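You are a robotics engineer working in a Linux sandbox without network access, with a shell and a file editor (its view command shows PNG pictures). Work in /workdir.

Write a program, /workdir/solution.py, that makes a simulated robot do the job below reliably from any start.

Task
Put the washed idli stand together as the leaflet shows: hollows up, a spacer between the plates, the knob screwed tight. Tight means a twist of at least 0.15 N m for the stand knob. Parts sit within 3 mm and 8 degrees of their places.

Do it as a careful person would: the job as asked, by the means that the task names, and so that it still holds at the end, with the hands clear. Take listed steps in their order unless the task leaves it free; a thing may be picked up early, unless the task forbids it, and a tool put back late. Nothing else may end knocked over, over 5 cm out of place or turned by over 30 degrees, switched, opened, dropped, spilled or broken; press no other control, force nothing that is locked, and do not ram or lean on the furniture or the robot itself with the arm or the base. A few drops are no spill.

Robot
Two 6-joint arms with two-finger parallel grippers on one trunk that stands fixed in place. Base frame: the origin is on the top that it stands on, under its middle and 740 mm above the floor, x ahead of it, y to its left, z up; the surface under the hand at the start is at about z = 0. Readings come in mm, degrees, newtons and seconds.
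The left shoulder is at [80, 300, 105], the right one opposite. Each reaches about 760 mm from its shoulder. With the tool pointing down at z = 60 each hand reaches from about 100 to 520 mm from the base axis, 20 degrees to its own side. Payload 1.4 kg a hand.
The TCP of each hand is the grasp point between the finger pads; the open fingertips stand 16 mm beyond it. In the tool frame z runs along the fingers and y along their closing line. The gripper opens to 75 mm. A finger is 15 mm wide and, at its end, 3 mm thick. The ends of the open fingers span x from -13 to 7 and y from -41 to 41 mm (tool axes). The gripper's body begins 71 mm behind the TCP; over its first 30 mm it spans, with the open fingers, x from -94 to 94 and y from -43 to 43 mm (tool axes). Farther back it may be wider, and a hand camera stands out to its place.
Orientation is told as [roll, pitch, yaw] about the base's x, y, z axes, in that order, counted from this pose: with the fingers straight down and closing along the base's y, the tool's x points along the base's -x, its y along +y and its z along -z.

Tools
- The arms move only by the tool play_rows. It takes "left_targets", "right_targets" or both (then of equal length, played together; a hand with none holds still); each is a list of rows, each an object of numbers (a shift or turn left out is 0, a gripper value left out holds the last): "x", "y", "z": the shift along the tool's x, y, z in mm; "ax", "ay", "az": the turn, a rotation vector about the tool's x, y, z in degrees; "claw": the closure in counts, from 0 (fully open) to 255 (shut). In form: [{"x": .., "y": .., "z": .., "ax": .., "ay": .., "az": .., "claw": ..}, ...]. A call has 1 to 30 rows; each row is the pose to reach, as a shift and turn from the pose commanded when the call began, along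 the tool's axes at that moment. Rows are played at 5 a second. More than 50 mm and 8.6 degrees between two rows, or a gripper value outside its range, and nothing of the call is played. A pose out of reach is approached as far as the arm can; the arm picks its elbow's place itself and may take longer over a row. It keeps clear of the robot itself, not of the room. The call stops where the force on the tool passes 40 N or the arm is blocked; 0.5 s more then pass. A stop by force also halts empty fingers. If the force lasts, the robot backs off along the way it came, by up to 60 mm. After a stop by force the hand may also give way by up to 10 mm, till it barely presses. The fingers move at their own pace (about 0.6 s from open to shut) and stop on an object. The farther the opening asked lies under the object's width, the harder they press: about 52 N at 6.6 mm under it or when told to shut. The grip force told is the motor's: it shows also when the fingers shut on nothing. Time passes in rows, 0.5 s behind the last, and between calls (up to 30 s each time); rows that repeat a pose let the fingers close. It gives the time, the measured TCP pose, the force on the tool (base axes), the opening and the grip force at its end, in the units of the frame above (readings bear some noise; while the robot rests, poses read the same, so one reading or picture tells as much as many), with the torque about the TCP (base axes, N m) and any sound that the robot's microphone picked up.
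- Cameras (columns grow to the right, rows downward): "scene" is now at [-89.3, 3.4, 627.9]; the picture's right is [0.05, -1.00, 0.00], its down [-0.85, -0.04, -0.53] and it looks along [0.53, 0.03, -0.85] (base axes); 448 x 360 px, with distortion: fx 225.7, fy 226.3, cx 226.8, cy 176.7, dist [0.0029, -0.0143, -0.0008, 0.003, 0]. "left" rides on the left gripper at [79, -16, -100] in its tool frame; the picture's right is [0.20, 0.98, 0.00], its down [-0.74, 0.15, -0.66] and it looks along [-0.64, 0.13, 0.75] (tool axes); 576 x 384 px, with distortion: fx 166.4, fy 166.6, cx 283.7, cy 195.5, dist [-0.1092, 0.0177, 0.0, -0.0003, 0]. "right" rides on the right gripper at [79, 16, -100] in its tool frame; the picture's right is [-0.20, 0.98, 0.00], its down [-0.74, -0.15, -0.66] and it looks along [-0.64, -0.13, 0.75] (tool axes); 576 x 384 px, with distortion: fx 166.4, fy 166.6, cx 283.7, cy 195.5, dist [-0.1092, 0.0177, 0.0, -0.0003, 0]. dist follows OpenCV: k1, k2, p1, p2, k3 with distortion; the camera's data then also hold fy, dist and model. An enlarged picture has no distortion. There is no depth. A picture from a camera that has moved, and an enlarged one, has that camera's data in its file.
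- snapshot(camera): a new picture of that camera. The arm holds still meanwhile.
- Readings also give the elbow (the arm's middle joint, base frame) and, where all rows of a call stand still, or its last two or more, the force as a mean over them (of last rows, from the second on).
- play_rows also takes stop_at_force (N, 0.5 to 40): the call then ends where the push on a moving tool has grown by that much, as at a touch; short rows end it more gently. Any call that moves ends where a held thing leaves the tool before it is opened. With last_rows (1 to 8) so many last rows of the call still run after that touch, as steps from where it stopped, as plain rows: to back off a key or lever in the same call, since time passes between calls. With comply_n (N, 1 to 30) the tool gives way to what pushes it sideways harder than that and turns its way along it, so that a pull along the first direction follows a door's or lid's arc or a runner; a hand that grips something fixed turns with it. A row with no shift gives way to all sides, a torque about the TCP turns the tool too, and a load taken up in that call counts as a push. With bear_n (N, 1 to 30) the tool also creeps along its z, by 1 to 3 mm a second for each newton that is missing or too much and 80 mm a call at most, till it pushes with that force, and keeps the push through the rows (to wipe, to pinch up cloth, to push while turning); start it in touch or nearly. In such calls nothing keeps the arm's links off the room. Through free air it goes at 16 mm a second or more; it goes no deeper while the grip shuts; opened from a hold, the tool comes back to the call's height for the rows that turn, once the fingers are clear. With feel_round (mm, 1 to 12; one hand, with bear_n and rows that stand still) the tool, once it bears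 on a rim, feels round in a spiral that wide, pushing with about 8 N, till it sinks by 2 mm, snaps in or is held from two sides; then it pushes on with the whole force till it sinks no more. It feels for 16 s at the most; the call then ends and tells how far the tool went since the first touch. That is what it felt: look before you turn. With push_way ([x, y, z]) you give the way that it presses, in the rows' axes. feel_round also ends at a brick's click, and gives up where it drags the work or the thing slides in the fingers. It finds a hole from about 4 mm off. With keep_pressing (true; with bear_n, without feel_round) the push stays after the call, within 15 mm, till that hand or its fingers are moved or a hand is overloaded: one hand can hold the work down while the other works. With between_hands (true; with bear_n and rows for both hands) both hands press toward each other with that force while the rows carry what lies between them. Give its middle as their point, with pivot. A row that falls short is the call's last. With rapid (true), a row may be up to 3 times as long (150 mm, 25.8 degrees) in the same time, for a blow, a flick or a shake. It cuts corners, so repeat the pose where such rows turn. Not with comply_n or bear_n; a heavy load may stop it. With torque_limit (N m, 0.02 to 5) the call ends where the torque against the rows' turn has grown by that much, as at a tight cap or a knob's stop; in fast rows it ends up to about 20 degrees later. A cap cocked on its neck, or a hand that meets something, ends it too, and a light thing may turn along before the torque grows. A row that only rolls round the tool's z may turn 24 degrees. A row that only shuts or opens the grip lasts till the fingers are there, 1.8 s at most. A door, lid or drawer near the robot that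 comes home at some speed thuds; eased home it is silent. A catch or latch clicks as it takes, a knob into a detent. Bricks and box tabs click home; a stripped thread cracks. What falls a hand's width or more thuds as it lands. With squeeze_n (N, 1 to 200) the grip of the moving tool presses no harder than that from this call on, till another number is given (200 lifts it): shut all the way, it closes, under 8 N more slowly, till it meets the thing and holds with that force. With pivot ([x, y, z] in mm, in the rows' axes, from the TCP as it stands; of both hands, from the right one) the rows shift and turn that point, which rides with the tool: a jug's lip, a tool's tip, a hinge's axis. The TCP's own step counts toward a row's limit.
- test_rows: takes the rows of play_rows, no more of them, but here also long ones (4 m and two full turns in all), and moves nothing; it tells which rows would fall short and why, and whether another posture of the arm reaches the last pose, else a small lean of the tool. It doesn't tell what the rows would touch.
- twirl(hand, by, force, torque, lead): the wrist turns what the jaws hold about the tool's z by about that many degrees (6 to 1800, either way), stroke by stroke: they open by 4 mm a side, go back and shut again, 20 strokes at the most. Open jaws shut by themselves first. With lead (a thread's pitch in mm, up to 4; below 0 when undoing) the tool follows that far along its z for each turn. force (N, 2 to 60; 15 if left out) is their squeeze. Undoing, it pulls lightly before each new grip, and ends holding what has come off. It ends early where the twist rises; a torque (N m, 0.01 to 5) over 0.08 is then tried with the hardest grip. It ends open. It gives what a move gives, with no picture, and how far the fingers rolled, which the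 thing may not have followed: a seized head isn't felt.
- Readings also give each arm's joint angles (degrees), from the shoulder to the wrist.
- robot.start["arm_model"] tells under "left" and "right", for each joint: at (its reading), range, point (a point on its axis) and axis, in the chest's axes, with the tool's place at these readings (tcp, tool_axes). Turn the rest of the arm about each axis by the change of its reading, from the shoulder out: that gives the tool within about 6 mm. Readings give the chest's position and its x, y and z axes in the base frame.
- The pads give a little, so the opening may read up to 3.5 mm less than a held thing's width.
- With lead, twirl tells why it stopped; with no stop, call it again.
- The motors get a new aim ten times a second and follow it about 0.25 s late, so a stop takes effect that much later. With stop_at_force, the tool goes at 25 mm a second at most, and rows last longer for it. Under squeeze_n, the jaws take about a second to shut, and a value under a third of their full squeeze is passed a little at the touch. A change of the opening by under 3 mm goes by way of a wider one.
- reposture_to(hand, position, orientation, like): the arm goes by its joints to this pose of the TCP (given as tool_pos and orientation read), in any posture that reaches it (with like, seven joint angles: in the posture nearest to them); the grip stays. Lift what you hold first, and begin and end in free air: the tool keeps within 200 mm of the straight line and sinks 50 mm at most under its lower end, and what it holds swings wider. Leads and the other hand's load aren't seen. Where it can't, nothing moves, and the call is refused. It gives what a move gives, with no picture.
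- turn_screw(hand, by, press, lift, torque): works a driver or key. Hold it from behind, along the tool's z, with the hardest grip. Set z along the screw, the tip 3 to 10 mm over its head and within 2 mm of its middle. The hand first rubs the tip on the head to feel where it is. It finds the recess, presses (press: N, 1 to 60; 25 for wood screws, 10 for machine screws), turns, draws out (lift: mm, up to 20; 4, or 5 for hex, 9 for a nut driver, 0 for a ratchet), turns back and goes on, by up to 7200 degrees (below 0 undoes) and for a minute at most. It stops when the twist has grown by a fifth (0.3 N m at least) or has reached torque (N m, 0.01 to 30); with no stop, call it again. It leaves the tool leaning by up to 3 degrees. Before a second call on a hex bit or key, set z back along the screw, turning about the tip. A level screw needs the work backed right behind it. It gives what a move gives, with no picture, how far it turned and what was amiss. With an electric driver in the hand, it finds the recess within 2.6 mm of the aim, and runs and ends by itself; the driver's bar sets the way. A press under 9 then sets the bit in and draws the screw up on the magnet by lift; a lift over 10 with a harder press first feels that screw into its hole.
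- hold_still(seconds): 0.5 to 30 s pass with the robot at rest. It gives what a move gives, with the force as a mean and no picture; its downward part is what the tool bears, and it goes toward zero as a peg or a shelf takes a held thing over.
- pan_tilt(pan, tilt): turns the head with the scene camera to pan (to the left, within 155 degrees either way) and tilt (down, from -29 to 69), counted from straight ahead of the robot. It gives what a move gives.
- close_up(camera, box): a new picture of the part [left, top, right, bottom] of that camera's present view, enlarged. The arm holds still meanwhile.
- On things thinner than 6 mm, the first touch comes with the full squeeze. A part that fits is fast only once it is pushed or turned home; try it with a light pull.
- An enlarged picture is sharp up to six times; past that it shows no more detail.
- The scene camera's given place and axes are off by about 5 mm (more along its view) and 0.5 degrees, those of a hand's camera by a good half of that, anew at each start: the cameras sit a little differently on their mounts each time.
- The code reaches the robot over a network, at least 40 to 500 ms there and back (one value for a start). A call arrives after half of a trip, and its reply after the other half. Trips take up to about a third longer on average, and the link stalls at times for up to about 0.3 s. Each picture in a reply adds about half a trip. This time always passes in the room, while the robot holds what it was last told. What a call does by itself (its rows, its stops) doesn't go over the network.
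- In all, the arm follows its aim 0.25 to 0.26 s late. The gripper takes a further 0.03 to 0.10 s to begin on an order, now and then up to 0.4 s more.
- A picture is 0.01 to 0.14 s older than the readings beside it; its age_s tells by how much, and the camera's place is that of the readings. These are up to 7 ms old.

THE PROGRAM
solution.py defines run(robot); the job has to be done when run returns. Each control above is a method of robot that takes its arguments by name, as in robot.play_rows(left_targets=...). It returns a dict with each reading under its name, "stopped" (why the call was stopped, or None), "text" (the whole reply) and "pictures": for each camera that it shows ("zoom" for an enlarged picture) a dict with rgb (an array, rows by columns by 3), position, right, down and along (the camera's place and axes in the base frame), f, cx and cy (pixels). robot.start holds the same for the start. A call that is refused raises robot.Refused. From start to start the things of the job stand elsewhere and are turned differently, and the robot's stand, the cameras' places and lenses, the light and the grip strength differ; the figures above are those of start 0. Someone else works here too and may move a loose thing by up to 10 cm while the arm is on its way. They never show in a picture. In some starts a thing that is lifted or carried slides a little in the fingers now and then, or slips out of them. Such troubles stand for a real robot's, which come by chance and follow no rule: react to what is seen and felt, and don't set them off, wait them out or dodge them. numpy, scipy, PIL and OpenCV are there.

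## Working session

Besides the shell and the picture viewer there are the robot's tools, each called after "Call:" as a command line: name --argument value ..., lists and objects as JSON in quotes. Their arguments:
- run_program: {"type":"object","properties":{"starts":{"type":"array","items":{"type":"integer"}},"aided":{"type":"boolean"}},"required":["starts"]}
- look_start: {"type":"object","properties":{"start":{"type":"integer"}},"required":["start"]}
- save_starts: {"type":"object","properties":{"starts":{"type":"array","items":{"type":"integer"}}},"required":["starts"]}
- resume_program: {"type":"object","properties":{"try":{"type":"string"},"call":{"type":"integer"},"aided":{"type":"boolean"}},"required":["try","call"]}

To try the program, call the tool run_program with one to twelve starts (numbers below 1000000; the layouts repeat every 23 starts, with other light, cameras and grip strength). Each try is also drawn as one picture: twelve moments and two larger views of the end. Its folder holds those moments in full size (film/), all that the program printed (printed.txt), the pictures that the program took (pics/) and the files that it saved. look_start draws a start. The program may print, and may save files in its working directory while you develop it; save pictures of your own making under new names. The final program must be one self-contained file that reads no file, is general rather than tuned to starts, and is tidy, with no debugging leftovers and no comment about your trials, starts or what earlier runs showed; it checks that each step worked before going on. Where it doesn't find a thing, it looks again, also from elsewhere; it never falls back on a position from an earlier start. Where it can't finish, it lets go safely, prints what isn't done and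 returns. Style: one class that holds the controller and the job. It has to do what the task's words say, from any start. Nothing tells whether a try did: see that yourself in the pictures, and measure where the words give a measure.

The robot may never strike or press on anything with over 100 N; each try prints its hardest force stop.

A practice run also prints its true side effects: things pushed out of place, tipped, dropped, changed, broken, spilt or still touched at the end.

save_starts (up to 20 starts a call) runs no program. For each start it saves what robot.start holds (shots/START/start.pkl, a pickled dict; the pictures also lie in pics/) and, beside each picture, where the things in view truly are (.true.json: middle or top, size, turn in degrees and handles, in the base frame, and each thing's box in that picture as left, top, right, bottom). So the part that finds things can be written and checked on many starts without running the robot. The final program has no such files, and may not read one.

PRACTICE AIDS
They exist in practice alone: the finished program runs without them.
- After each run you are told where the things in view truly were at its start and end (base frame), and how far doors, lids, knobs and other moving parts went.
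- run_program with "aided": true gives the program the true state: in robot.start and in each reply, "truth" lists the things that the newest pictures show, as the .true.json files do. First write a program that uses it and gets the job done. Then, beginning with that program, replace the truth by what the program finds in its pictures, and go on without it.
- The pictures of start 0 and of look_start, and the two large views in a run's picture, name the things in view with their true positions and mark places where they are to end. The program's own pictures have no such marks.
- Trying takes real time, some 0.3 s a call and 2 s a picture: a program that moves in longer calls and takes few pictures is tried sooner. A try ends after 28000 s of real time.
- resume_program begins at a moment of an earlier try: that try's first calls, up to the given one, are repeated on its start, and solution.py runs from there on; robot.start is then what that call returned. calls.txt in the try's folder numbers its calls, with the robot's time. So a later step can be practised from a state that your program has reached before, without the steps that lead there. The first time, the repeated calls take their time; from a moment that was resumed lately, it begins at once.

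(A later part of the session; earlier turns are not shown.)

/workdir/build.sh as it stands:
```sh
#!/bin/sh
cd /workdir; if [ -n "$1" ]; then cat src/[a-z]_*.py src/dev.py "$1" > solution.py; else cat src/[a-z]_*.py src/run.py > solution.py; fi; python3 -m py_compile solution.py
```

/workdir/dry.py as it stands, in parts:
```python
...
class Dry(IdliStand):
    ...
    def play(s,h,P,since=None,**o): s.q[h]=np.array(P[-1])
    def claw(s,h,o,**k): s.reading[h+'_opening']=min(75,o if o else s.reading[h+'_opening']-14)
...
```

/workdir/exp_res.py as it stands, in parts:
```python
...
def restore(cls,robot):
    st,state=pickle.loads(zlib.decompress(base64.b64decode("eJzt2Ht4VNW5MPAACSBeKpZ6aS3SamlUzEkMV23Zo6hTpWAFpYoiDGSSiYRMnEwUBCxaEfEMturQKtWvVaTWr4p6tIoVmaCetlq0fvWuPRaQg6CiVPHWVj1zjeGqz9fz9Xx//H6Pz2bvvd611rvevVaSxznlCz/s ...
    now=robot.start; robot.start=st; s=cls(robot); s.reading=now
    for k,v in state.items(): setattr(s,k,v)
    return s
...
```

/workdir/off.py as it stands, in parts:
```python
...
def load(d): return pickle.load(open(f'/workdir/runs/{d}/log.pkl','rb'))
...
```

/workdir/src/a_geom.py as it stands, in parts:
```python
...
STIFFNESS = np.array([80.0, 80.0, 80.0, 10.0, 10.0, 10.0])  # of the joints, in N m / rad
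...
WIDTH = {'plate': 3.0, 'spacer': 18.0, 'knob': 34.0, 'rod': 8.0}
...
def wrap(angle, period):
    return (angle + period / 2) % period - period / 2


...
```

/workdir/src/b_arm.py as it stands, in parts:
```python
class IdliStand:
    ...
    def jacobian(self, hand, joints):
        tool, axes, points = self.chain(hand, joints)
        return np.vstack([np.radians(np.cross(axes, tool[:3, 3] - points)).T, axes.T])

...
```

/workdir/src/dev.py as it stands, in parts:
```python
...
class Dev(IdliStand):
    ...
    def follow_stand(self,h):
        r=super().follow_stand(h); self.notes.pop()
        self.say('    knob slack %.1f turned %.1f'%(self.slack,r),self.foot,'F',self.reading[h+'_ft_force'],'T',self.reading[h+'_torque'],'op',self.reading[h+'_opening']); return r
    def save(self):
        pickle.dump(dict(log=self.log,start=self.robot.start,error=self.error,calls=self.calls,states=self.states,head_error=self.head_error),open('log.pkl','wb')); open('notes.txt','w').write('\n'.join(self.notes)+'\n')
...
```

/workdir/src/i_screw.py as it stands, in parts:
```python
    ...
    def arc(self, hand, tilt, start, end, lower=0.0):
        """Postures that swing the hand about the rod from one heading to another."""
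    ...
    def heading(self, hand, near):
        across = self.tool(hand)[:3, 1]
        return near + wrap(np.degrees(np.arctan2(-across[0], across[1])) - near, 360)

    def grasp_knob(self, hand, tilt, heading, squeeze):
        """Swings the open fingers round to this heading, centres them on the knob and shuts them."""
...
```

```bash
cd /workdir && cat src/f_survey.py src/g_plan.py
```

```text
    # ---- taking stock ----

    def see(self, kind, camera, near, held=False, surer=0.0):
        """Looks at a part that should be about at the frame near. Returns its pose, or None."""
        if kind == 'plate':
            return self.see_plate(camera, near)
        around = np.vstack([ring(radius + 12, height * 1.3) for rings, _, _ in SHAPES[kind] for radius, height in rings])
        frame, quality = self.find_shape(self.look(camera, apply(near, around)), kind, near, 10, held)
        return frame if quality > (SURE if camera == 'scene' else SURE_FROM_HAND)[kind] + surer else None

    def find_edge(self, heading, nearest, sign):
        """The best straight edge beyond nearest at which the brightness steps up (1) or down (-1) along the heading.

        Returns a frame in its middle whose x points across it, and the share of it that is clear."""
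        grid = np.stack(np.meshgrid(np.arange(nearest, nearest + 330, 1.5), np.arange(-640, 640, 4.0), 0), -1)[:, :, 0]
        best = None, 0.0
        for turn in np.arange(heading - 5, heading + 5.1, 0.5):
            axes = rot([0, 0, turn])
            normal = sign * (self.view['frame'][:3, :3].T @ axes[:, 0])[None, :2]
            steps = self.contrast(self.view, 3.0, project(self.view, grid @ axes.T), normal, True)
            scores = cv2.blur(np.tanh(steps / 0.12), (1, int(LEAFLET / 4)))
            if scores.max() > best[1]:
                best = pose(axes @ grid[np.unravel_index(scores.argmax(), scores.shape)], axes), scores.max()
        return best

    def find_bounds(self):
        """Finds the side walls and the leaflet, which leans back from its lower edge."""
        self.bounds = []
        for side in (-1, 1):
            outermost = max([280.0] + [side * plate[1, 3] for plate in self.loose['plate']])
            wall, share = self.find_edge(90 * side, outermost + 120, -1)
            if share > 0.7:
                self.bounds.append((wall, np.inf))
        edge, share = self.find_edge(0, 350, 1)
        if share > 0.7:
            self.bounds.append((edge @ pose([-8, 0, 0], rot([0, LEAFLET_LEAN, 0])), LEAFLET + 20))

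    def patch(self, point, radius):
        """The colours of the last panorama on rings round a point of the counter."""
        points = np.array([ring(r) for r in np.linspace(radius / 2, radius, 8)]) + point * [1, 1, 0]
        return sample(self.view['colour'], project(self.view, points)).reshape(-1, 3)

    def floor(self, point):
        """The height of what things stand on at this point: a green tray or the counter."""
        def green(colours):
            return np.log((2 * colours[:, 1] + 1) / (colours[:, 0] + colours[:, 2] + 1))

        counter = np.median(green(self.patch(np.array([150.0, 0, 0]), 140)))
        return TRAY_FLOOR if np.mean(green(self.patch(point, 20)) > counter + 0.1) > 0.35 else 0.0

    @staticmethod
    def attitudes(kind, fallen):
        """The ways in which a part can be turned when at rest."""
        if not fallen or kind == 'foot':
            return [np.eye(3)]
        lying = [rot([0, 0, heading]) @ rot([0, 90, 0]) for heading in range(0, 180 if kind == 'spacer' else 360, 15)]
        return [np.eye(3)] + lying + ([rot([180, 0, 0])] if kind == 'knob' else [])

    def taken(self, view, frame, plate_radius):
        """Whether the frame shows, in a panorama, at the same place as something else that is known."""
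        places = [(part[:3, 3], 30 if other == 'knob' else 22) for other in ('spacer', 'knob') for part in self.loose[other]]
        places += [(plate[:3, 3], plate_radius) for plate in self.loose['plate'] + self.stack[::2]]
        places += [(np.array([x, y, height]), 0.8 * radius) for x, y, radius, top in self.mounts()
                   for height in range(0, min(top, 250), 60)]
        if self.foot is not None:
            places += [(self.foot + height * UP, 10) for height in range(20, 140, 10)]
        here = project(view, frame[:3, 3])
        beyond = any(apply(inv(board), frame[:3, 3])[0] > -8 and abs(apply(inv(board), frame[:3, 3])[1]) < width / 2
                     for board, width in self.bounds)
        return beyond or any(np.linalg.norm(project(view, point) - here) < radius * self.scale(view, pose(point))
                             for point, radius in places)

    def scan(self, view, kind, fallen, in_plates=False):
        """Yields the poses at which a part seems to rest in a panorama, the likeliest first."""
        if in_plates:
            plates = self.loose['plate'] + self.stack[::2][-1:]
            floors = [plate[:3, 3] + point for plate in plates for point in ring(42, -8, 8)]
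        else:
            rows, columns = np.mgrid[30:view['grey'].shape[0]:60, 30:view['grey'].shape[1]:60].reshape(2, -1)
            floors = on_plane(view, view['frame'], np.c_[columns, rows][view['grey'][rows, columns] > 0], TRAY_FLOOR / 2)
        found = [self.match(view, kind, pose(point + footing(kind, axes) * UP, axes), 25, 2.0 if fallen else 1.5)
                 for point in floors for axes in self.attitudes(kind, fallen)]
        plate_radius, offered = 10 if in_plates else 100 if kind == 'foot' else 72, []
        for frame, score in sorted(found, key=lambda entry: -entry[1]):
            if score < SURE[kind] + 0.1:
                return
            if not self.taken(view, frame, plate_radius) and all(apart(frame[:3, 3], other) > 15 for other in offered):
                offered.append(frame[:3, 3])
                yield frame

    def grounded(self, kind, frame, eye):
        """The frame moved along the line of sight to the height at which the part rests there."""
        height = footing(kind, frame[:3, :3])
        if frame[2, 3] - height > TRAY_FLOOR + 5:
            return frame
        height += 0.0 if kind == 'foot' else self.floor(frame[:3, 3])
        return shifted(frame, (frame[:3, 3] - eye) * (height - frame[2, 3]) / (frame[2, 3] - eye[2]))

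    def missing(self, kind):
        if kind == 'foot':
            return int(self.foot is None)
        return ORDER[len(self.stack):].count(kind) - len(self.loose[kind]) - sum(
            held is not None and held[0] == kind for held in self.held.values())

    def sort_plates(self, plates):
        """Tells the stand's top plate from the loose ones, among plates that are seen."""
        for plate in plates:
            if self.stack and abs(plate[2, 3] - self.top_deck()) < 5 and slope(plate) < 5 and self.foot is None:
                self.place_stand(plate)
            elif all(np.linalg.norm(gap(plate, other)[:3]) > 10 for other in self.loose['plate'] + self.stack[::2]):
                self.loose['plate'].append(plate)

    def survey(self):
        """Finds the stand and the parts that stand upright in view of the head."""
        for hand in HANDS:
            self.park(hand)
        first = self.view is None
        self.view = self.panorama('scene', *COUNTER, zoom=4.4)
        self.foot, self.loose = None, {kind: [] for kind in self.loose}
        plates = self.find_plates(self.view, pose([300, 0, TRAY_FLOOR + DECK]), 900)
        self.sort_plates(filter(is_found, [self.see_plate('scene', plate) for plate in plates]))
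        if first and self.loose['plate']:
            before = self.camera('scene')
            self.level_head()
            self.view['frame'] = self.camera('scene') @ inv(before) @ self.view['frame']
        self.find_bounds()
        for kind in ('knob', 'spacer') if self.stack else ('foot', 'knob', 'spacer'):
            for frame in self.scan(self.view, kind, fallen=False) if self.missing(kind) > 0 else ():
                self.note(kind, self.see(kind, 'scene', self.grounded(kind, frame, self.view['frame'][:3, 3])))
                if self.missing(kind) <= 0:
                    break

    def note(self, kind, frame):
        if frame is not None and kind == 'foot':
            self.place_stand(frame)
        elif frame is not None:
            self.loose[kind].append(frame)

    def peer(self, point, distance):
        """Takes a free hand's camera over a point. Returns the hand, or None."""
        for hand in sorted(HANDS, key=lambda hand: apart(point, self.links[hand]['point'][0])):
            for turn, tilt in ((0, -15), (0, 5), (50, 0), (-50, 0), (0, 25), (80, 10), (-80, 10), (80, 30), (-80, 30), (0, 40)):
                joints = None if self.held[hand] else self.view_posture(hand, point, turn, tilt, 0, distance)
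                if joints is not None:
                    with suppress(Mishap):
                        self.park(other_hand(hand))
                        self.follow(hand, self.route(hand, joints))
                        return hand
        return None

    def inspect(self, kind, frame):
        """Looks closely at what seems to be a part. Returns the pose that fits best if it is one, else None."""
        hand = self.peer(frame[:3, 3], 200)
        if hand is None:
            return None
        picture = self.look(hand, apply(pose(frame[:3, 3]), ring(90 if kind == 'foot' else 45)))
        floor = frame[:3, 3] - footing(kind, frame[:3, :3]) * UP
        fits = [self.find_shape(picture, kind, pose(floor + footing(kind, axes) * UP, axes), 14)
                for axes in self.attitudes(kind, fallen=True)]
        frame, quality = max(fits, key=lambda fit: fit[1])
        return frame if quality > SURE[kind] + 0.12 else None

    def search(self):
        """Looks for whatever is missing, fallen or not: in the head's view, from the hands, and lastly in the plates."""
        def views():
            yield self.view, False
            for point in self.hidden_places():
                hand = self.peer(point, 260)
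                if hand is not None:
                    yield self.panorama(hand, point[:2] - 170, point[:2] + 170, zoom=2.5), False
            yield self.view, True

        def wanted():
            return [kind for kind in ('plate', 'foot', 'knob', 'spacer') if self.missing(kind) > 0]

        for view, in_plates in views() if wanted() else ():
            for kind in wanted():
                if kind == 'plate' or kind == 'foot' and self.stack:
                    self.sort_plates(self.find_plates(view, pose([300, 0, TRAY_FLOOR + DECK]), 900))
                    continue
                for frame in islice(self.scan(view, kind, True, in_plates), 5 if in_plates else 3):
                    self.note(kind, self.inspect(kind, self.grounded(kind, frame, view['frame'][:3, 3])))
                    if self.missing(kind) <= 0:
                        break
            if not wanted():
                return

    def hidden_places(self):
        """Points in the head's blind areas: behind the shoulders and the stand, then all over the counter."""
        screens = [self.links[hand]['point'][0] for hand in HANDS[::-1]] + ([] if self.foot is None else [self.foot])
        others = [(x, side * y, 0.0) for side in (-1, 1) for x, y in ((60, 480), (260, 560), (460, 420), (320, 200), (100, 110))]
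        return [behind(screen, self.head[:3, 3], 130) for screen in screens] + list(np.array(others))

    # ---- the stand ----

    def top_plate(self):
        return self.stack[(len(self.stack) - 1) // 2 * 2]

    def top_deck(self):
        """The height that the deck of the stand's top plate should have."""
        return FIRST_DECK + (len(self.stack) - 1) // 2 * STOREY

    def place_stand(self, seen):
        """Notes where the foot or the top plate is seen. The foot's z keeps that camera's error in height."""
        if self.stack:
            self.stack[(len(self.stack) - 1) // 2 * 2] = seen
        self.foot = seen[:3, 3] - (self.top_deck() * UP if self.stack else 0)

    def see_stand(self, camera):
        return self.see('plate', camera, self.top_plate()) if self.stack else self.see('foot', camera, pose(self.foot))

    def locate_stand(self, camera):
        """Measures the stand's place anew. Returns whether it is still about where it was."""
        seen = self.see_stand(camera)
        if seen is None or slope(seen) > 4 or abs(seen[2, 3] - (self.top_deck() if self.stack else 0)) > 7:
            return False
        self.place_stand(seen)
        return True

    def seat(self, kind):
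        """Where the next part belongs; the knob, where it meets the thread."""
        height = self.top_deck() + (STOREY if kind == 'plate' else BELOW[kind]) + KNOB_PLAY * (kind == 'knob')
        return pose(self.foot + height * UP, rot([0, 0, yaw_of(self.top_plate()) + 45 if self.stack else 0]))

    # ---- choosing grips ----

    @staticmethod
    def grips(kind, for_stand):
        """The ways to hold an upright part, as poses of the tool in its frame, each with its tilt."""
        for tilt in (14, 22, 30, 38) if kind == 'plate' else (22, 30, 38) if for_stand else (8, 22, 30, 38, 45):
            axes = attitude(0, tilt)
            if kind == 'plate':
                yield from ((tilt, pose([0, side * 78, 7.5] - axes @ [2.5, 0, 11], axes)) for side in (-1, 1))
            else:
                yield tilt, pose(HOLD[kind] * UP - axes @ PAD, axes)

    def ease(self, hand, tool, rise, hull, obstacles, floor=3.0):
        """A score for how well the arm works between this pose and one higher by rise; -inf if it cannot."""
        heading = np.degrees(np.arctan2(-tool[0, 1], tool[1, 1]))
        if abs(wrap(heading - self.bearing(hand, tool[:3, 3]), 360)) > 115:
            return -np.inf
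        high = self.solve(hand, shifted(tool, rise * UP), spare=3)
        low = None if high is None else self.solve(hand, tool, high, spare=3)
        if low is None:
            return -np.inf
        room = min(self.clearance(hand, joints, hull, obstacles, floor) for joints in (low, high))
        if room < 2.5:
            return -np.inf
        spare = min(self.spare(hand, joints) for joints in (low, high))
        failures = sum(other == hand and np.abs(gap(tool, tried)).max() < 25 for other, tried in self.spoilt)
        return min(spare, 12) / 8 + min(room, 20) / 10 - (low[5] / 90) ** 2 - ((low[4] - 90) / 50) ** 2 - 2 * failures

    def put_scores(self, hand, kind, grip, target, part=None):
        """How well a part in this grip can be put at target, for each turn of the target by ten degrees more."""
        on_stand = apart(target[:3, 3], self.foot) < 10
        rise = self.foot[2] + ROD_TOP + HOVER + BELOW[kind] - target[2, 3] if on_stand else 40
        hull = self.hull(hand, WIDTH[kind] + 16, loaded=False)
        obstacles = self.obstacles([part, self.foot] if on_stand else [part])
        tools = [spun(target, 10 * step) @ grip for step in range(36)]
        scores = np.array([self.ease(hand, tool, rise, hull, obstacles) for tool in tools])
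        if kind == 'plate':  # The hand should not hide the plate from the head.
            away = (target - self.head)[:2, 3] / apart(target[:3, 3], self.head[:3, 3])
            scores += [np.clip((tool - target)[:2, 3] @ away / 40, -2, 0.5) for tool in tools]
        return scores

    def around(self, part):
        """The obstacles to a hand that takes this part, which may lie in a plate or hang on the rod."""
        plates = self.loose['plate'] + self.stack[::2]
        under = [plate for plate in plates if apart(plate[:3, 3], part[:3, 3]) < 70 and plate[2, 3] < part[2, 3] + 12]
        return self.obstacles([part, *under] + [self.foot] * self.on_rod(part))

    def on_rod(self, part):
        return self.foot is not None and apart(part[:3, 3], self.foot) < 6

    def lift_for(self, kind, part):
        return ROD_TOP + HOVER + BELOW[kind] - part[2, 3] if self.on_rod(part) else 40.0

    def plan(self, hand, kind, part, target, staggered=False):
        """The best grip for taking an upright part to target, and its score."""
        if max(apart(frame[:3, 3], self.links[hand]['point'][0]) for frame in (part, target)) > 640:
            return -np.inf, None
        hull, obstacles, options = self.hull(hand, WIDTH[kind] + 16), self.around(part), []
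        for tilt, grip in self.grips(kind, self.on_rod(target)):
            puts = self.put_scores(hand, kind, grip, target, part)
            for step in range(36) if puts.max() > -np.inf else ():
                hold = turned(np.eye(4), 10 * step) @ grip
                if not self.in_sight(hand, part @ hold, part[:3, 3] - 8 * UP):
                    continue
                pick = self.ease(hand, part @ hold, self.lift_for(kind, part), hull, obstacles) - tilt / 25
                options += [(pick + put, hold, spun(target, 10 * other) @ grip) for other, put in enumerate(puts)
                            if pick + put > -np.inf and not (staggered and (step - other) % 9)]
        for score, grip, end in sorted(options, key=lambda option: -option[0]):
            if self.allows(hand, part @ grip) and self.allows(hand, end):
                return score, grip
        return -np.inf, None

    def choose(self, kind, part, target, staggered=False):
        """The hand and the grip that are best for taking an upright part to target; the grip is None if none will do."""
        (_, grip), hand = max(((self.plan(hand, kind, part, target, staggered), hand) for hand in HANDS),
                              key=lambda option: option[0][0])
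        return hand, grip

    def aim(self, hand, kind, grip, target, staggered=False, part=None):
        """The target, turned about the vertical as best suits a hand with this grip; or None."""
        scores = self.put_scores(hand, kind, grip, target, part)
        scores[staggered * np.arange(36) % 9 > 0] = -np.inf
        targets = [spun(target, 10 * step) for step in np.argsort(-scores) if scores[step] > -np.inf]
        return next((target for target in targets if self.allows(hand, target @ grip)), None)

    def free_spots(self, kind, part, hands=HANDS):
        """Level, empty places between the arms where a part can be set down, the handiest for these hands first."""
        radius = PLATE_R if kind == 'plate' else 22
        obstacles, spots = np.vstack([self.obstacles([part]), [*self.foot[:2], PLATE_R + 25, 0]]), []
        for x, y in np.mgrid[90:460:20, -300:301:20].reshape(2, -1).T:
            point = np.array([x, y, 0.0])
            room = (np.linalg.norm(obstacles[:, :2] - point[:2], axis=1) - obstacles[:, 2]).min() - radius
            floors = {self.floor(point + more) for more in ring(radius / 2 + 5, count=8)} if room > 12 else ()
            if len(floors) == 1 and (kind == 'plate' or np.log(self.patch(point, radius) + 12).std(axis=0).max() < 0.08):
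                stretch = max(abs(apart(point, self.links[hand]['point'][0]) - 220) for hand in hands)
                spots.append((stretch - 2 * min(room, 70), point + floors.pop() * UP))
        chosen = []
        for _, point in sorted(spots, key=lambda spot: spot[0]):
            if all(apart(point, other) > 55 for other in chosen):
                chosen.append(point)
        return chosen[:8]

    def landing(self, hand, kind, grip, spots, part=None):
        """The pose at one of the spots in which a part in this grip can be set down most nearly upright; or None."""
        ends = [pose([0, 0, 0], attitude(0, tilt)) @ inv(grip) for tilt in (-32, -26, -20, 32, 38, 44)]
        ends = [end for end in ends if lean_of(kind, end) < (32 if kind == 'spacer' else 125)]
        for end, spot in product(sorted(ends, key=lambda end: lean_of(kind, end)), spots):
            target = self.aim(hand, kind, grip, pose(spot + footing(kind, end[:3, :3]) * UP, end[:3, :3]), part=part)
            if target is not None:
                return target
        return None

    def plan_relay(self, kind, part):
        """A hand, its grip and a spot from which a hand can take the part on to the stand; or None."""
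        for spot in self.free_spots(kind, part):
            target = pose(spot + BELOW[kind] * UP)
            if self.within_reach(kind, target):
                hand, grip = self.choose(kind, part, target)
                if grip is not None:
                    return hand, grip, [spot]
        return None

    @contextmanager
    def supposing(self, **state):
        """Lets plans be made for another state of the job."""
        actual = {name: getattr(self, name) for name in state}
        vars(self).update(state)
        try:
            yield
        finally:
            vars(self).update(actual)

    def within_reach(self, kind, part):
        return self.choose(kind, part, self.seat(kind))[1] is not None

    def plan_carry(self, place):
        """The hand, its heading and its tilt for carrying the stand straight to place; or None."""
        options, obstacles = [], self.obstacles([self.foot])
        for hand, tilt, turn in product(HANDS, (22, 30, 38), range(-50, 51, 25)):
            heading = self.bearing(hand, (self.foot + place) / 2) + turn
            ends = [shifted(self.wrench(heading, tilt), shift) for shift in (0, place - self.foot)]
            score = sum(self.ease(hand, end, 28, self.hull(hand, 50), obstacles) for end in ends)
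            options.append((score - apart(self.foot, self.links[hand]['point'][0]) / 100, hand, heading, tilt, ends))
        for score, hand, heading, tilt, ends in sorted(options, key=lambda option: -option[0]):
            if score > -np.inf and all(self.allows(hand, end) for end in ends):
                return hand, heading, tilt
        return None

    def stand_places(self, point):
        """Places on the bare counter to which the stand has a clear way, those well away from the point first."""
        obstacles, places = self.obstacles([self.foot]), []
        for x, y in np.mgrid[150:401:25, -175:176:25].reshape(2, -1).T:
            way = np.linspace(self.foot, [x, y, self.foot[2]], 12)
            room = (np.linalg.norm(way[:, None, :2] - obstacles[:, :2], axis=2) - obstacles[:, 2]).min(axis=1) - PLATE_R
            gain = min(apart(way[-1], point), 230) - apart(self.foot, point)
            if gain > 25 and room[-1] > 15 and room.min() > min(room[0] - 1, 8) and not any(
                    self.floor(way[-1] + more) for more in ring(55, count=12)):
                places.append((0.3 * apart(way[-1], self.foot) - gain - min(room[-1], 50), way[-1]))
        return [place for _, place in sorted(places, key=lambda entry: entry[0])]

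    def plan_room(self, kind, part):
        """A place for the stand that leaves a hand room to take the part, or else the place farthest from it; or None."""
        places = list(islice(filter(self.plan_carry, self.stand_places(part[:3, 3])), 6))
        for place in places if is_upright(kind, part) else ():
            with self.supposing(foot=place):
                if self.within_reach(kind, part):
                    return place
        return places[0] if places else None

    def plan_righting(self, kind, part):
        """A hand, its grip and spots for setting a fallen part down as nearly upright as can be; or None."""
        along = np.degrees(np.arctan2(part[1, 2], part[0, 2]))
        pinch = apply(part, (HOLD[kind] if kind == 'knob' else 0) * UP) + 2 * UP
        spots, obstacles, options = {hand: self.free_spots(kind, part, [hand]) for hand in HANDS}, self.around(part), []
        for hand, heading, tilt in product(HANDS, (along, along + 180), (-20, -10, 0, 25, 35, 42)):
            tool = pose(pinch - attitude(heading, tilt) @ PAD, attitude(heading, tilt))
            score = self.ease(hand, tool, 40, self.hull(hand, WIDTH[kind] + 16), obstacles, floor=-3)
            if score > -np.inf and self.in_sight(hand, tool, part[:3, 3]) and self.allows(hand, tool):
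                target = self.landing(hand, kind, inv(part) @ tool, spots[hand], part)
                if target is not None and lean_of(kind, target) < lean_of(kind, part) - 45:
                    options.append((score - lean_of(kind, target) / 4, hand, inv(part) @ tool, spots[hand]))
        return max(options, key=lambda option: option[0])[1:] if options else None
```

```bash
cd /workdir && cat src/h_carry.py src/j_job.py src/run.py; cat src/dev.py dbg.py
```

```text
    # ---- carrying parts ----

    def reach(self, hand, goal, **options):
        stopped = self.line(hand, goal, **options)
        if stopped:
            raise Mishap(f'the {hand} hand was stopped: {stopped}')

    def fly(self, hand, goal):
        joints = self.solve(hand, goal, spare=0.5)
        if joints is None:
            raise Mishap(f'the {hand} arm cannot reach where it should')
        self.follow(hand, self.route(hand, joints))

    def holds(self, hand, kind):
        return max(0.5, WIDTH[kind] - 3.6) < self.reading[hand + '_opening'] < WIDTH[kind] + 3

    def carried(self, hand):
        """The pose of the part in the hand."""
        return self.tool(hand) @ self.held[hand][1]

    def bring(self, hand, goal):
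        """The tool's pose that has the part in the hand at goal."""
        return goal @ inv(self.held[hand][1])

    def see_at_hand(self, hand, kind, near):
        """Looks at a part from the hand, and at a plate from the head too where the hand cannot make it out."""
        seen = self.see(kind, hand, near)
        return self.see(kind, 'scene', near) if seen is None and kind == 'plate' else seen

    def straddle(self, hand, goal):
        """Lowers the open fingers gently onto goal."""
        self.reach(hand, shifted(goal, 18 * UP))
        self.settle(hand, shifted(goal, 16 * UP), within=1.2, tries=2)
        self.reach(hand, shifted(goal, 2 * UP), stride=5, stop_at_force=14)
        self.settle(hand, goal, within=1.0, tries=3)

    def pick(self, hand, kind, part, grip):
        """Takes a loose part and lifts it. A grip that fails is noted, so that another is tried next time."""
        self.park(other_hand(hand))
        self.claw(hand, WIDTH[kind] + 14)
        self.spoilt.append((hand, part @ grip))
        self.fly(hand, shifted(part @ grip, 40 * UP))
        seen = self.see_at_hand(hand, kind, part)
        if seen is None or np.abs(gap(seen, part) / [1, 1, 1, 1.5, 1.5, 1.5]).max() > 7:
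            raise Mishap(f'the {kind} is no longer where it was')
        goal = seen @ grip
        self.straddle(hand, goal)
        seen = self.see_at_hand(hand, kind, seen)
        if seen is None or np.abs(gap(seen @ grip, self.tool(hand)) / [1, 1, 1, 2, 2, 2]).max() > 4:
            raise Mishap(f'the {kind} is not between the fingers')
        self.claw(hand, 0, squeeze_n=200)
        if not self.holds(hand, kind):
            raise Mishap(f'the fingers missed the {kind}')
        self.held[hand], self.origin = (kind, inv(self.tool(hand)) @ seen), seen
        self.loose[kind] = [other for other in self.loose[kind] if other is not part]
        self.reach(hand, shifted(goal, (self.lift_for(kind, part) - 5) * UP))
        self.check_grip(hand)
        self.spoilt.pop()

    def check_grip(self, hand):
        """Makes sure that the part is still held, and measures how it sits in the fingers."""
        kind = self.held[hand][0]
        if not self.holds(hand, kind):
            raise Mishap(f'the {kind} slipped out of the fingers')
        for camera in ('scene', hand) if kind == 'plate' else (hand,):
            seen = self.see(kind, camera, self.carried(hand), held=True)
            if seen is not None:
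                pinch = apply(self.tool(hand), PAD)
                slide = np.linalg.norm(apply(seen @ inv(self.carried(hand)), pinch) - pinch)
                self.held[hand] = (kind, inv(self.tool(hand)) @ seen) if slide < 14 else None
                if self.held[hand] is None:
                    raise Mishap(f'the {kind} slipped out of the fingers')
                return
        raise Mishap(f'the {kind} cannot be made out in the fingers')

    def hover(self, hand, target, height, staggered=False):
        """Carries the held part to a height over target. Returns the target, turned as the part is."""
        kind, grip = self.held[hand]
        target = self.aim(hand, kind, inv(grip), target, staggered)
        if target is None:
            raise Mishap(f'the {hand} arm cannot bring the {kind} to its place')
        self.fly(hand, self.bring(hand, shifted(target, height * UP)))
        return target

    def approach(self, hand, kind):
        """Carries the held part over the rod, making sure that the stand is still there. Returns the part's seat."""
        seen_from_aside = None
        for _ in range(3):
            seat = self.seat(kind)
            seat = self.hover(hand, seat, self.lift_for(kind, seat), staggered=kind == 'plate' and bool(self.stack))
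            if any(apart(seen[:3, 3], self.foot) < 5 for seen in filter(is_found, map(self.see_stand, (hand, 'scene')))):
                return seat
            if seen_from_aside is not None and apart(seen_from_aside, self.foot) < 3:
                return seat
            seen_from_aside = self.foot
            self.hover(hand, pose(self.links[hand]['point'][0] * [1, 1, 0] + [240, 0, 80]), 25)
            if not self.locate_stand('scene'):
                break
            self.check_grip(hand)
        raise Mishap('the stand is no longer where it was')

    def thread(self, hand, kind, seat):
        """Lowers the bore of the held part onto the rod's tip, trying a little to each side if it stays on top."""
        def over(height):
            return self.bring(hand, pose(self.foot + aside + (ROD_TOP + MOUTH[kind] + height) * UP, seat[:3, :3]))

        for ahead, sideways in ((0, 0), (0, 0), (2.5, 0), (-2.5, 0), (0, 2.5), (0, -2.5)):
            across = self.tool(hand)[:3, 1] * [1, 1, 0]
            aside = ahead * np.cross(across, UP) + sideways * across
            self.check_grip(hand)
            self.settle(hand, over(7), within=1.5, tries=2)
            if kind != 'plate' and not self.locate_stand(hand):
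                self.locate_stand('scene')
            self.check_grip(hand)
            self.settle(hand, over(3), within=0.7)
            for height in (-1, -5, -9):
                self.reach(hand, over(height), stride=2)
            self.check_grip(hand)
            if self.carried(hand)[2, 3] < self.foot[2] + ROD_TOP + MOUTH[kind] - 4:
                return
            self.reach(hand, over(14), stride=5)
        raise Mishap(f'the {kind} does not go onto the rod')

    def lower(self, hand, kind, target, rise):
        """Brings the held part straight down to target, lets go of it and lifts the hand by rise."""
        def level(height):
            return self.bring(hand, shifted(target, height * UP))

        way = self.carried(hand)[2, 3] - target[2, 3]
        for height in np.linspace(way, 5, int(way / 20) + 2)[1:] if way > 7 else ():
            self.reach(hand, level(height), stride=6)
        if kind == 'plate' or not self.on_rod(target):
            self.check_grip(hand)
        self.settle(hand, level(0.5), within=1.2, tries=3)
        if not self.holds(hand, kind) or np.linalg.norm(gap(target, self.carried(hand))[:3]) > 6:
            raise Mishap(f'the {kind} does not get down to its place')
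        self.claw(hand, WIDTH[kind] + 14)
        self.held[hand] = None
        self.line(hand, shifted(self.tool(hand), rise * UP))

    def set_down(self, hand, target):
        """Sets the held part down on the counter or a tray."""
        kind = self.held[hand][0]
        self.fly(hand, self.bring(hand, shifted(target, 35 * UP)))
        self.lower(hand, kind, target, rise=35)

    def carry_stand(self, place):
        """Lifts the stand a little by its top and sets it down at place."""
        plan, top = self.plan_carry(place), 'knob' if len(self.stack) == len(ORDER) else 'rod'
        if plan is None:
            raise Mishap('no arm has room to carry the stand')
        hand, heading, tilt = plan
        self.claw(hand, WIDTH[top] + 14)
        self.fly(hand, shifted(self.wrench(heading, tilt), 28 * UP))
        self.follow_stand(hand)
        self.straddle(hand, self.wrench(heading, tilt))
        self.claw(hand, 0, squeeze_n=200)
        start, shift = self.tool(hand), (place - self.foot) * [1, 1, 0]
        for way in (10 * UP, shift + 10 * UP, shift):
            if not self.holds(hand, top):
                raise Mishap('the stand is not between the fingers')
            self.reach(hand, shifted(start, way), stride=5)
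            self.settle(hand, shifted(start, way), within=1.5, tries=4)
        self.claw(hand, WIDTH[top] + 14)
        self.line(hand, shifted(self.tool(hand), 28 * UP))
        self.place_stand(shifted(self.top_plate(), shift))
        self.park(hand)
        if not self.locate_stand('scene'):
            raise Mishap('the stand is not where it was set down')

    # ---- checking the stand ----

    def plate_seated(self):
        """Looks whether the next plate is in its place, and if so counts it as placed."""
        seat = self.seat('plate')
        seen = self.see('plate', 'scene', seat)
        if seen is None or abs(seen[2, 3] - seat[2, 3]) > 2.5 or slope(seen) > 4:
            return False
        if self.stack and abs(yaw_of(inv(seat) @ seen)) > 5:
            return False
        self.stack.append(seen)
        self.place_stand(seen)
        return True

    def spacer_seated(self):
        """Feels whether the next spacer, which hardly shows against a plate, is on the rod; if so it counts as placed."""
        seat = self.seat('spacer')
        hand, grip = self.choose('spacer', seat, seat)
        if grip is None:
            return False
        above, found = shifted(seat @ grip, self.lift_for('spacer', seat) * UP), False
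        self.claw(hand, WIDTH['spacer'] + 14)
        self.fly(hand, above)
        with suppress(Mishap):
            self.straddle(hand, seat @ grip)
            self.claw(hand, 0, squeeze_n=10)
            found = self.holds(hand, 'spacer') and np.linalg.norm(gap(seat @ grip, self.tool(hand))[:3]) < 4
        if found:
            self.stack.append(seat)
        self.claw(hand, WIDTH['spacer'] + 14)
        self.line(hand, above)
        self.park(hand)
        return found

    def knob_slack(self):
        """How far the knob on the rod stands above the top plate, as the head sees it; None if it is not there."""
        if not self.locate_stand('scene'):
            return None
        down = pose(self.foot + (self.top_deck() + BELOW['knob']) * UP)
        seen = self.see('knob', 'scene', shifted(down, KNOB_PLAY / 2 * UP))
        if seen is None:
            return None
        eye = self.camera('scene')[:3, 3]
        ray = seen[:3, 3] - eye
        point = eye + ray * ((self.foot - eye)[:2] @ ray[:2]) / (ray[:2] @ ray[:2])
        return point[2] - down[2, 3] if apart(point, self.foot) < 3 else None

    def knob_seated(self):
        """Looks whether the knob is down on the thread, and if so counts it as placed."""
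        slack = self.knob_slack()
        if slack is None or slack > KNOB_PLAY + 3.5:
            return False
        self.stack.append(self.seat('knob'))
        return True
    # ---- the job ----

    def take_stock(self):
        """Finds the stand and every part that is not on it yet; the next part may be in its place already."""
        kind = (ORDER + (None,))[len(self.stack)]
        if self.foot is not None and kind == 'plate':
            self.plate_seated()
        self.survey()
        if self.foot is not None and kind == 'knob' and self.knob_seated():
            self.loose[kind] = []
        if self.foot is not None and kind == 'spacer' and self.missing(kind) > 0:
            self.spacer_seated()
        self.search()
        for hand in HANDS:
            self.park(hand)
        if self.foot is None:
            raise Mishap('the stand cannot be found')

    def prepare(self):
        """Surveys the counter and calibrates both arms on the plates."""
        self.survey()
        if not self.loose['plate']:
            raise Mishap('no plate can be found')
        for hand in HANDS:
            fitted = self.calibrate(hand)
            self.park(hand)
            seen = [self.see_plate('scene', plate) for plate in self.loose['plate']]
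            if not fitted or any(now is None or np.abs(gap(now, plate)).max() > 2 for now, plate in zip(seen, self.loose['plate'])):
                raise Mishap(f'the {hand} arm could not be calibrated')
        self.calibrated = True
        self.search()

    def fetch(self, kind):
        """Picks up a part of this kind with a hand that can bring it to the stand. Returns the hand."""
        def urgency(part):
            return -round(part[2, 3] / 30), is_upright(kind, part), apart(part[:3, 3], self.foot)

        for _ in range(4):
            for hand in HANDS:
                self.park(hand)
            if self.foot is None or not self.locate_stand('scene'):
                raise Mishap('the stand is not where it was')
            if kind == 'plate':
                self.clear_stand()
            for part in sorted(self.loose[kind], key=urgency):
                if is_upright(kind, part):
                    hand, grip = self.choose(kind, part, self.seat(kind), staggered=kind == 'plate' and bool(self.stack))
                    if grip is not None:
                        self.pick(hand, kind, part, grip)
                        return hand
                move = self.plan_relay(kind, part) if is_upright(kind, part) else self.plan_righting(kind, part)
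                if move is not None:
                    self.shift(kind, part, *move)
                    break
            else:
                self.make_room(kind)
        raise Mishap(f'the {kind} cannot be brought into a good grip')

    def clear_stand(self):
        """Sets aside the small parts that the next plate would put out of reach."""
        for kind, part in [(kind, part) for kind in ('spacer', 'knob') for part in self.loose[kind]]:
            with self.supposing(stack=self.stack + [self.seat('plate')]):
                shut_in = apart(part[:3, 3], self.foot) < 200 and is_upright(kind, part) and not self.within_reach(kind, part)
            move = self.plan_relay(kind, part) if shut_in else None
            if move is not None:
                self.shift(kind, part, *move)

    def make_room(self, kind):
        """Carries the stand aside for the time being, where it may hide a part or keep the hands from it."""
        parts = [part for part in self.loose[kind] if apart(part[:3, 3], self.foot) < 200]
        if self.missing(kind) > 0 and self.home is None:
            parts.append(pose(behind(self.foot, self.head[:3, 3], 110) + BELOW[kind] * UP))
        place = self.plan_room(kind, parts[0]) if parts and self.stack else None
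        if place is None:
            raise Mishap(f'no {kind} is found within reach')
        self.home = self.foot if self.home is None else self.home
        self.carry_stand(place)
        self.take_stock()

    def shift(self, kind, part, hand, grip, spots):
        """Sets a loose part upright at one of the spots and looks how it has come to rest."""
        self.pick(hand, kind, part, grip)
        grip = inv(self.held[hand][1])
        if is_upright(kind, part):
            target = self.aim(hand, kind, grip, pose(spots[0] + BELOW[kind] * UP))
        else:
            target = self.landing(hand, kind, grip, spots)
        if target is None:
            raise Mishap(f'the {kind} cannot be set down upright')
        self.set_down(hand, target)
        self.park(hand)
        standing = pose(target[:3, 3] * [1, 1, 0] + (self.floor(target[:3, 3]) + BELOW[kind]) * UP)
        seen = self.see(kind, 'scene', standing, surer=0.15)
        if seen is None:
            raise Mishap(f'the {kind} does not stand where it was set down')
        self.loose[kind].append(seen)

    def add(self, kind):
        """Puts the next part onto the stand."""
        hand = self.fetch(kind)
        seat = self.approach(hand, kind)
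        self.thread(hand, kind, seat)
        seat = pose(self.seat(kind)[:3, 3], seat[:3, :3])
        self.lower(hand, kind, seat, rise=30 if kind == 'plate' else self.lift_for(kind, seat))
        self.park(hand)
        if kind == 'spacer':  # The fingers had it round the rod and down at its seat.
            self.stack.append(seat)
        elif not (self.plate_seated() if kind == 'plate' else self.knob_seated()):
            raise Mishap(f'the {kind} is not in its place')

    def let_go(self):
        """Puts back what a hand still holds, and takes both hands clear."""
        for hand in HANDS:
            if self.held[hand] is not None and self.holds(hand, self.held[hand][0]):
                kind, part = self.held[hand][0], self.carried(hand)
                self.line(hand, shifted(self.tool(hand), max(0.0, self.lift_for(kind, part)) * UP))
                with suppress(Mishap):
                    self.set_down(hand, self.origin)
            self.held[hand] = None
            if np.abs(self.joints(hand) - PARK).max() > 5:
                self.claw(hand, self.reading[hand + '_opening'] + 12)
                self.line(hand, shifted(self.tool(hand), np.clip(150 - self.tool(hand)[2, 3], 20, 45) * UP))
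                with suppress(Mishap):
                    self.park(hand)

    def work(self):
        """Does step after step. After a mishap it lets go, takes stock and tries anew."""
        mishaps = 0
        while not self.tight or self.home is not None:
            try:
                if mishaps and self.calibrated:
                    self.take_stock()
                if not self.calibrated:
                    self.prepare()
                elif len(self.stack) < len(ORDER):
                    self.add(ORDER[len(self.stack)])
                elif not self.tight:
                    self.screw()
                else:
                    self.carry_stand(self.home)
                    self.home = None
                mishaps = 0
            except Mishap as mishap:
                mishaps += 1
                if mishaps == ATTEMPTS:
                    raise
                print(f'Trying again: {mishap}.')
                self.let_go()

    def run(self):
        try:
            self.work()
            print('The idli stand is put together and its knob is tight.')
        except (Unfinished, self.robot.Refused) as trouble:
            self.let_go()
            left = [f'put on a {kind}' for kind in ORDER[len(self.stack):]]
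            left += ['tighten the knob'] * (not self.tight) + ['carry the stand back'] * (self.home is not None)
            print(f'Not done, as {trouble}. Still to do: {", ".join(left)}.')


def run(robot):
    IdliStand(robot).run()
import pickle, traceback
np.set_printoptions(precision=1,suppress=True,linewidth=170)
class Dev(IdliStand):
    log=[]; calls=[]; notes=[]; tag=''; truth=None; states={}
    def say(self,*a): self.notes.append('%d %.0fs '%(self.robot._n,self.reading['time'])+' '.join(str(x) for x in a))
    def enlarge(self,name,box):
        p=super().enlarge(name,box)
        q={k:v for k,v in p.items() if k not in('colour','grey','rgb')}; q['jpg']=cv2.imencode('.jpg',p['rgb'],[cv2.IMWRITE_JPEG_QUALITY,93])[1]
        self.log.append(dict(tag=self.tag,cam=name,n=self.robot._n,pic=q,truth=self.truth,tool={h:self.tool(h) for h in HANDS},held=dict(self.held),foot=self.foot,stack=list(self.stack)))
        return p
    def call(self,control,**k):
        r=super().call(control,**k); self.truth=r.get('truth',self.truth)
        self.calls.append((self.robot._n,control,{a:b for a,b in k.items() if 'targets' not in a},{a:b for a,b in r.items() if a not in('pictures','truth','text')}))
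        if control=='test_rows': return r
        if 'out of reach' in r['text']: self.say('  FAR',control)
        if r['stopped']: self.say('  STOP',control,r['stopped'])
        snd=[l for l in r['text'].split('\n') if 'sound' in l or 'heard' in l or 'microphone' in l]
        if snd: self.say('  SND',snd)
        return r
    def see(self,kind,camera,near,held=False,surer=0.):
        self.tag=kind+(':held' if held else ''); self.q=None; r=super().see(kind,camera,near,held,surer); self.log[-1].update(near=near,seen=r); self.tag=''
        self.say('    see',kind,camera,'held' if held else '',near[:3,3],'->',None if r is None else gap(r,near),'' if self.q is None else 'q%.2f'%self.q); return r
    def find_shape(self,*a,**k):
        r=super().find_shape(*a,**k); self.q=r[1]; return r
    def follow_stand(self,h):
        r=super().follow_stand(h); self.notes.pop()
        self.say('    knob slack %.1f turned %.1f'%(self.slack,r),self.foot,'F',self.reading[h+'_ft_force'],'T',self.reading[h+'_torque'],'op',self.reading[h+'_opening']); return r
    def save(self):
        pickle.dump(dict(log=self.log,start=self.robot.start,error=self.error,calls=self.calls,states=self.states,head_error=self.head_error),open('log.pkl','wb')); open('notes.txt','w').write('\n'.join(self.notes)+'\n')
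def brief(x):
    if isinstance(x,np.ndarray) and x.shape==(4,4): return '%s/%.0f'%(x[:3,3],slope(x))
    if isinstance(x,(tuple,list)): return '('+' '.join(brief(y) for y in x)+')'
    return '%.2f'%x if isinstance(x,float) else str(x)
def traced(name):
    def f(self,*a,**k):
        self.say(name,*map(brief,a))
        if name in('add','screw'): self.states[self.robot._n]={k:pickle.loads(pickle.dumps(getattr(self,k))) for k in('loose','foot','stack','bounds','head_error','error','home','calibrated')}
        try: r=getattr(IdliStand,name)(self,*a,**k)
        except Unfinished as e:
            if not hasattr(e,'said'): e.said=1; self.say('!!',name,e)
            raise
        if name in('survey','search'): self.say('  =',self.foot,{k:brief(v) for k,v in self.loose.items()},[brief(b[0]) for b in self.bounds])
        elif r is not None: self.say('  =',name,brief(r))
        return r
    setattr(Dev,name,f)
for name in 'survey search inspect calibrate add pick approach thread lower set_down shift plate_seated spacer_seated knob_slack run_down let_go screw tighten plan_strokes peer carry_stand make_room plan_room plan_relay plan_righting'.split(): traced(name)
def run(robot):
    s=Dev(robot)
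    try: s.run()
    except Exception: s.say(traceback.format_exc()); raise
    finally: s.save()
```

```bash
cd /workdir && ls runs/026_start67 runs | head -120; cat runs/026_start67/printed.txt; tail -5 runs/026_start67/calls.txt | cut -c1-200; cat mkres.py; cat exp.py | head -40
```

```text
runs:
002_start1
004_start0
005_start0
006_start0
006_start1
006_start2
007_start21
008_start1
009_start1
010_start1
010_start2
010_start3
010_start5
011_start5
012_start5
013_start5
014_start5
015_start23
015_start24
015_start25
015_start26
015_start27
015_start28
015_start29
015_start30
015_start31
015_start32
015_start33
015_start34
016_start35
016_start36
016_start37
016_start38
016_start39
016_start40
016_start41
016_start42
016_start43
016_start44
016_start45
017_start23
017_start24
017_start25
017_start26
017_start27
017_start28
017_start29
017_start30
017_start31
017_start32
017_start33
017_start34
018_start46
018_start47
018_start48
018_start54
019_start8
020_start55
020_start56
020_start57
020_start58
020_start59
020_start60
020_start61
020_start62
020_start63
020_start64
020_start65
020_start66
021_start57
022_start57
023_start56
023_start57
024_start55
024_start57
024_start64
024_start66
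024_start68
024_start69
024_start70
024_start71
024_start72
024_start73
024_start74
024_start77
025_start66
026_start67
026_start75
026_start76
026_start78
026_start79
026_start80
026_start81
026_start82
026_start83
026_start84
026_start85
026_start93

runs/026_start67:
calls.txt
film
film.png
log.pkl
notes.txt
pics
printed.txt
solution.py
The idli stand is put together and its knob is tight.
729 1116.7 s play_rows
730 1117.2 s test_rows
731 1121.1 s play_rows
732 1121.5 s close_up
733 1122.2 s close_up
"""mkres.py RUN exp.py [state_call] -> exp_res.py with restore(cls, robot)"""
from off import *
import base64,zlib
L=load(sys.argv[1]); st={k:v for k,v in L['start'].items()}
st['pictures']={k:dict(v,rgb=np.zeros_like(v['rgb'])) for k,v in st['pictures'].items()}
state=L['states'][int(sys.argv[3])] if len(sys.argv)>3 else {}
print('states',list(L['states']))
blob=base64.b64encode(zlib.compress(pickle.dumps((st,state)))).decode()
open('exp_res.py','w').write(f'''import base64,zlib,pickle
def restore(cls,robot):
    st,state=pickle.loads(zlib.decompress(base64.b64decode("{blob}")))
    now=robot.start; robot.start=st; s=cls(robot); s.reading=now
    for k,v in state.items(): setattr(s,k,v)
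    return s
'''+open(sys.argv[2]).read())
def run(robot):
    s=Dev(robot)
    for h in HANDS: s.park(h)
    def test(h,tool):
        j=s.solve(h,tool,spare=0.5)
        if j is None: return 'noIK'
        up=s.raised(h,j,150)
        post=[*np.linspace(s.joints(h),up,12)[1:],*np.linspace(up,j,6)[1:]]
        st=s.told_tool(h)
        rows=[dict(zip(('x','y','z','ax','ay','az'),map(float,gap(inv(st)@s.chain(h,q)[0],np.eye(4))))) for q in post]
        r=robot.test_rows(**{h+'_targets':rows})
        return j,s.clearance(h,j,s.hull(h,34),s.obstacles(),3),r
    first=True
    for h,P in (('left',(58,82)),('left',(96,53)),('right',(96,53)),('left',(38,154)),('right',(128,-427)),('left',(150,150)),('right',(90,0))):
        for tilt in (22,38):
            for turn in (-60,-30,0,30,60):
                ax=attitude(s.bearing(h,P)+turn,tilt); t=pose(np.array([*P,20.])-ax@PAD,ax)
                r=test(h,t)
                if r=='noIK': print(h,P,tilt,turn,r); continue
                if first: print({k:v for k,v in r[2].items() if k!='pictures'}); first=False
                print(h,P,tilt,turn,r[0],'%.0f'%r[1],r[2]['text'][:260].replace('\n',' | '))
```

```bash
cd /workdir && sed -n '640,652p' runs/026_start67/calls.txt; grep -n "s screw\|plan_strokes" runs/026_start67/notes.txt runs/026_start79/notes.txt; grep -n "s tighten" runs/026_start79/notes.txt; python3 -c "
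import json;d=json.load(open('shots/5/pics/000_scene.true.json')) if 0 else None
import glob;f=sorted(glob.glob('shots/*/pics/*scene*.true.json'))[0];print(open(f).read()[:1500])"
```

```text
640 983.9 s play_rows
641 984.4 s close_up
642 986.4 s play_rows
643 990.8 s play_rows
644 991.2 s close_up
645 992.7 s play_rows
646 995.1 s play_rows
647 1000.8 s play_rows
648 1001.2 s close_up
649 1003.1 s play_rows
650 1005.0 s play_rows
651 1005.4 s close_up
652 1007.0 s play_rows
runs/026_start67/notes.txt:159:500 674s screw
runs/026_start67/notes.txt:164:502 674s plan_strokes
runs/026_start67/notes.txt:165:511 674s   = plan_strokes (right 38 91.68 -32.32)
runs/026_start79/notes.txt:175:536 631s screw
runs/026_start79/notes.txt:180:538 631s plan_strokes
runs/026_start79/notes.txt:181:547 631s   = plan_strokes (left 30 26.87 -97.13)
221:699 946s tighten left 30 -7.13 -63.13 15
235:729 980s tighten left 30 -7.13 -63.13 15
244:748 1004s tighten left 30 -7.13 -63.13 20
{"time_s": 0.0, "things": [{"name": "idli stand foot", "centre": [442.0, 57.0, 65.0], "size": [120.0, 120.0, 131.0], "yaw": 14.0, "tilt": 0, "foot_top_z": [0.0, 131.0], "box": [203, 117, 236, 158]}, {"name": "idli plate", "centre": [267.0, 335.0, 16.0], "size": [160.0, 160.0, 24.0], "yaw": -95.0, "tilt": 0, "foot_top_z": [4.0, 28.0], "box": [108, 160, 155, 205]}, {"name": "spacer sleeve", "centre": [200.0, 470.0, 16.0], "size": [18.0, 18.0, 24.0], "yaw": 94.0, "tilt": 0, "foot_top_z": [4.0, 28.0], "box": [75, 196, 82, 203]}, {"name": "idli plate", "centre": [227.0, -221.0, 16.0], "size": [160.0, 160.0, 24.0], "yaw": -62.0, "tilt": 0, "foot_top_z": [4.0, 28.0], "box": [282, 176, 337, 225]}, {"name": "spacer sleeve", "centre": [330.0, -467.0, 12.0], "size": [18.0, 18.0, 24.0], "yaw": -88.0, "tilt": 0, "foot_top_z":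 [0.0, 24.0]}, {"name": "idli plate", "centre": [435.0, 431.0, 16.0], "size": [160.0, 160.0, 24.0], "yaw": -55.0, "tilt": 0, "foot_top_z": [4.0, 28.0], "box": [103, 123, 139, 159]}, {"name": "spacer sleeve", "centre": [291.0, 447.0, 16.0], "size": [18.0, 18.0, 24.0], "yaw": 28.0, "tilt": 0, "foot_top_z": [4.0, 28.0]}, {"name": "idli plate", "centre": [401.0, -306.0, 16.0], "size": [160.0, 160.0, 24.0], "yaw": -22.0, "tilt": 0, "foot_top_z": [4.0, 28.0], "box": [303, 135, 352, 174]}, {"name": "stand knob", "centre": [382.0, -145.0, 24.0], "size": [34.0, 34.0, 39.0], "yaw": 138.0, "tilt": 0, "foot_top_z": [4.0, 43.0], "box": [275, 150, 285, 163]}, {"name": "light green 
```

```bash
cd /workdir && cat > exp.py <<'EOF'
def run(robot):
    s=restore(Dev,robot); s.slack=0.1
    hand,tilt,first,last=HAND,TILT,FIRST,LAST
    def truth():
        r=robot.snapshot(camera='scene')['truth']
        r=r['things'] if isinstance(r,dict) else r
        k=[t for t in r if 'knob' in t['name']][0]; f=[t for t in r if 'foot' in t['name']]
        f=f[0] if f else [t for t in r if 'plate' in t['name']][0]
        return k['yaw'],f['yaw'],f['tilt'],f['centre'][:2]
    def pressed(joints, force):
        torques = np.degrees(s.jacobian(hand, joints)[2]) / 1000 * -force
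        return joints + np.degrees(torques / STIFFNESS)
    def stroke(a,b,press,limit):
        s.grasp_knob(hand,tilt,a,200)
        print('stroke',a,b,press,'T0',s.reading[hand+'_torque'][2],truth())
        postures=[s.joints(hand),*s.arc(hand,tilt,a,b)]
        s.play(hand,[pressed(postures[0],f) for f in np.linspace(0,press,7)][1:])
        print('  pressed',s.reading[hand+'_ft_force'],s.reading[hand+'_torque'][2],truth())
        joints=postures[0]; followed=0
        for ahead in postures[1:]:
            s.play(hand,[pressed(ahead,press)]*2,since=pressed(joints,press)); joints=ahead
            T=s.reading[hand+'_torque'][2]; F=s.reading[hand+'_ft_force']
            fo=s.follow_stand(hand); followed+=fo; k,f,tl,c=truth()
            print('   h %.1f T %.2f'%(s.heading(hand,a),T),F,'rel %.0f'%wrap(k-f,360),'fo %.1f'%fo,tl,c)
            if followed>limit: break
        s.play(hand,[pressed(joints,f) for f in np.linspace(press,0,5)[1:]],since=pressed(joints,press))
        s.claw(hand,WIDTH['knob']+13); k,f,tl,c=truth(); print('  open rel %.0f'%wrap(k-f,360),s.reading[hand+'_torque'][2],f,c)
    try:
        for press in (15,24,30):
            stroke(first+10,last-10,press,4)
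            stroke(last,first,24,6)
    finally: s.save()
EOF
sed -i 's/HAND,TILT,FIRST,LAST/"right",38,57.68,1.68/' exp.py && python3 mkres.py 026_start67 exp.py 500 && ./build.sh exp_res.py
```

```text
states [122, 173, 218, 266, 314, 374, 415, 460, 500]
```

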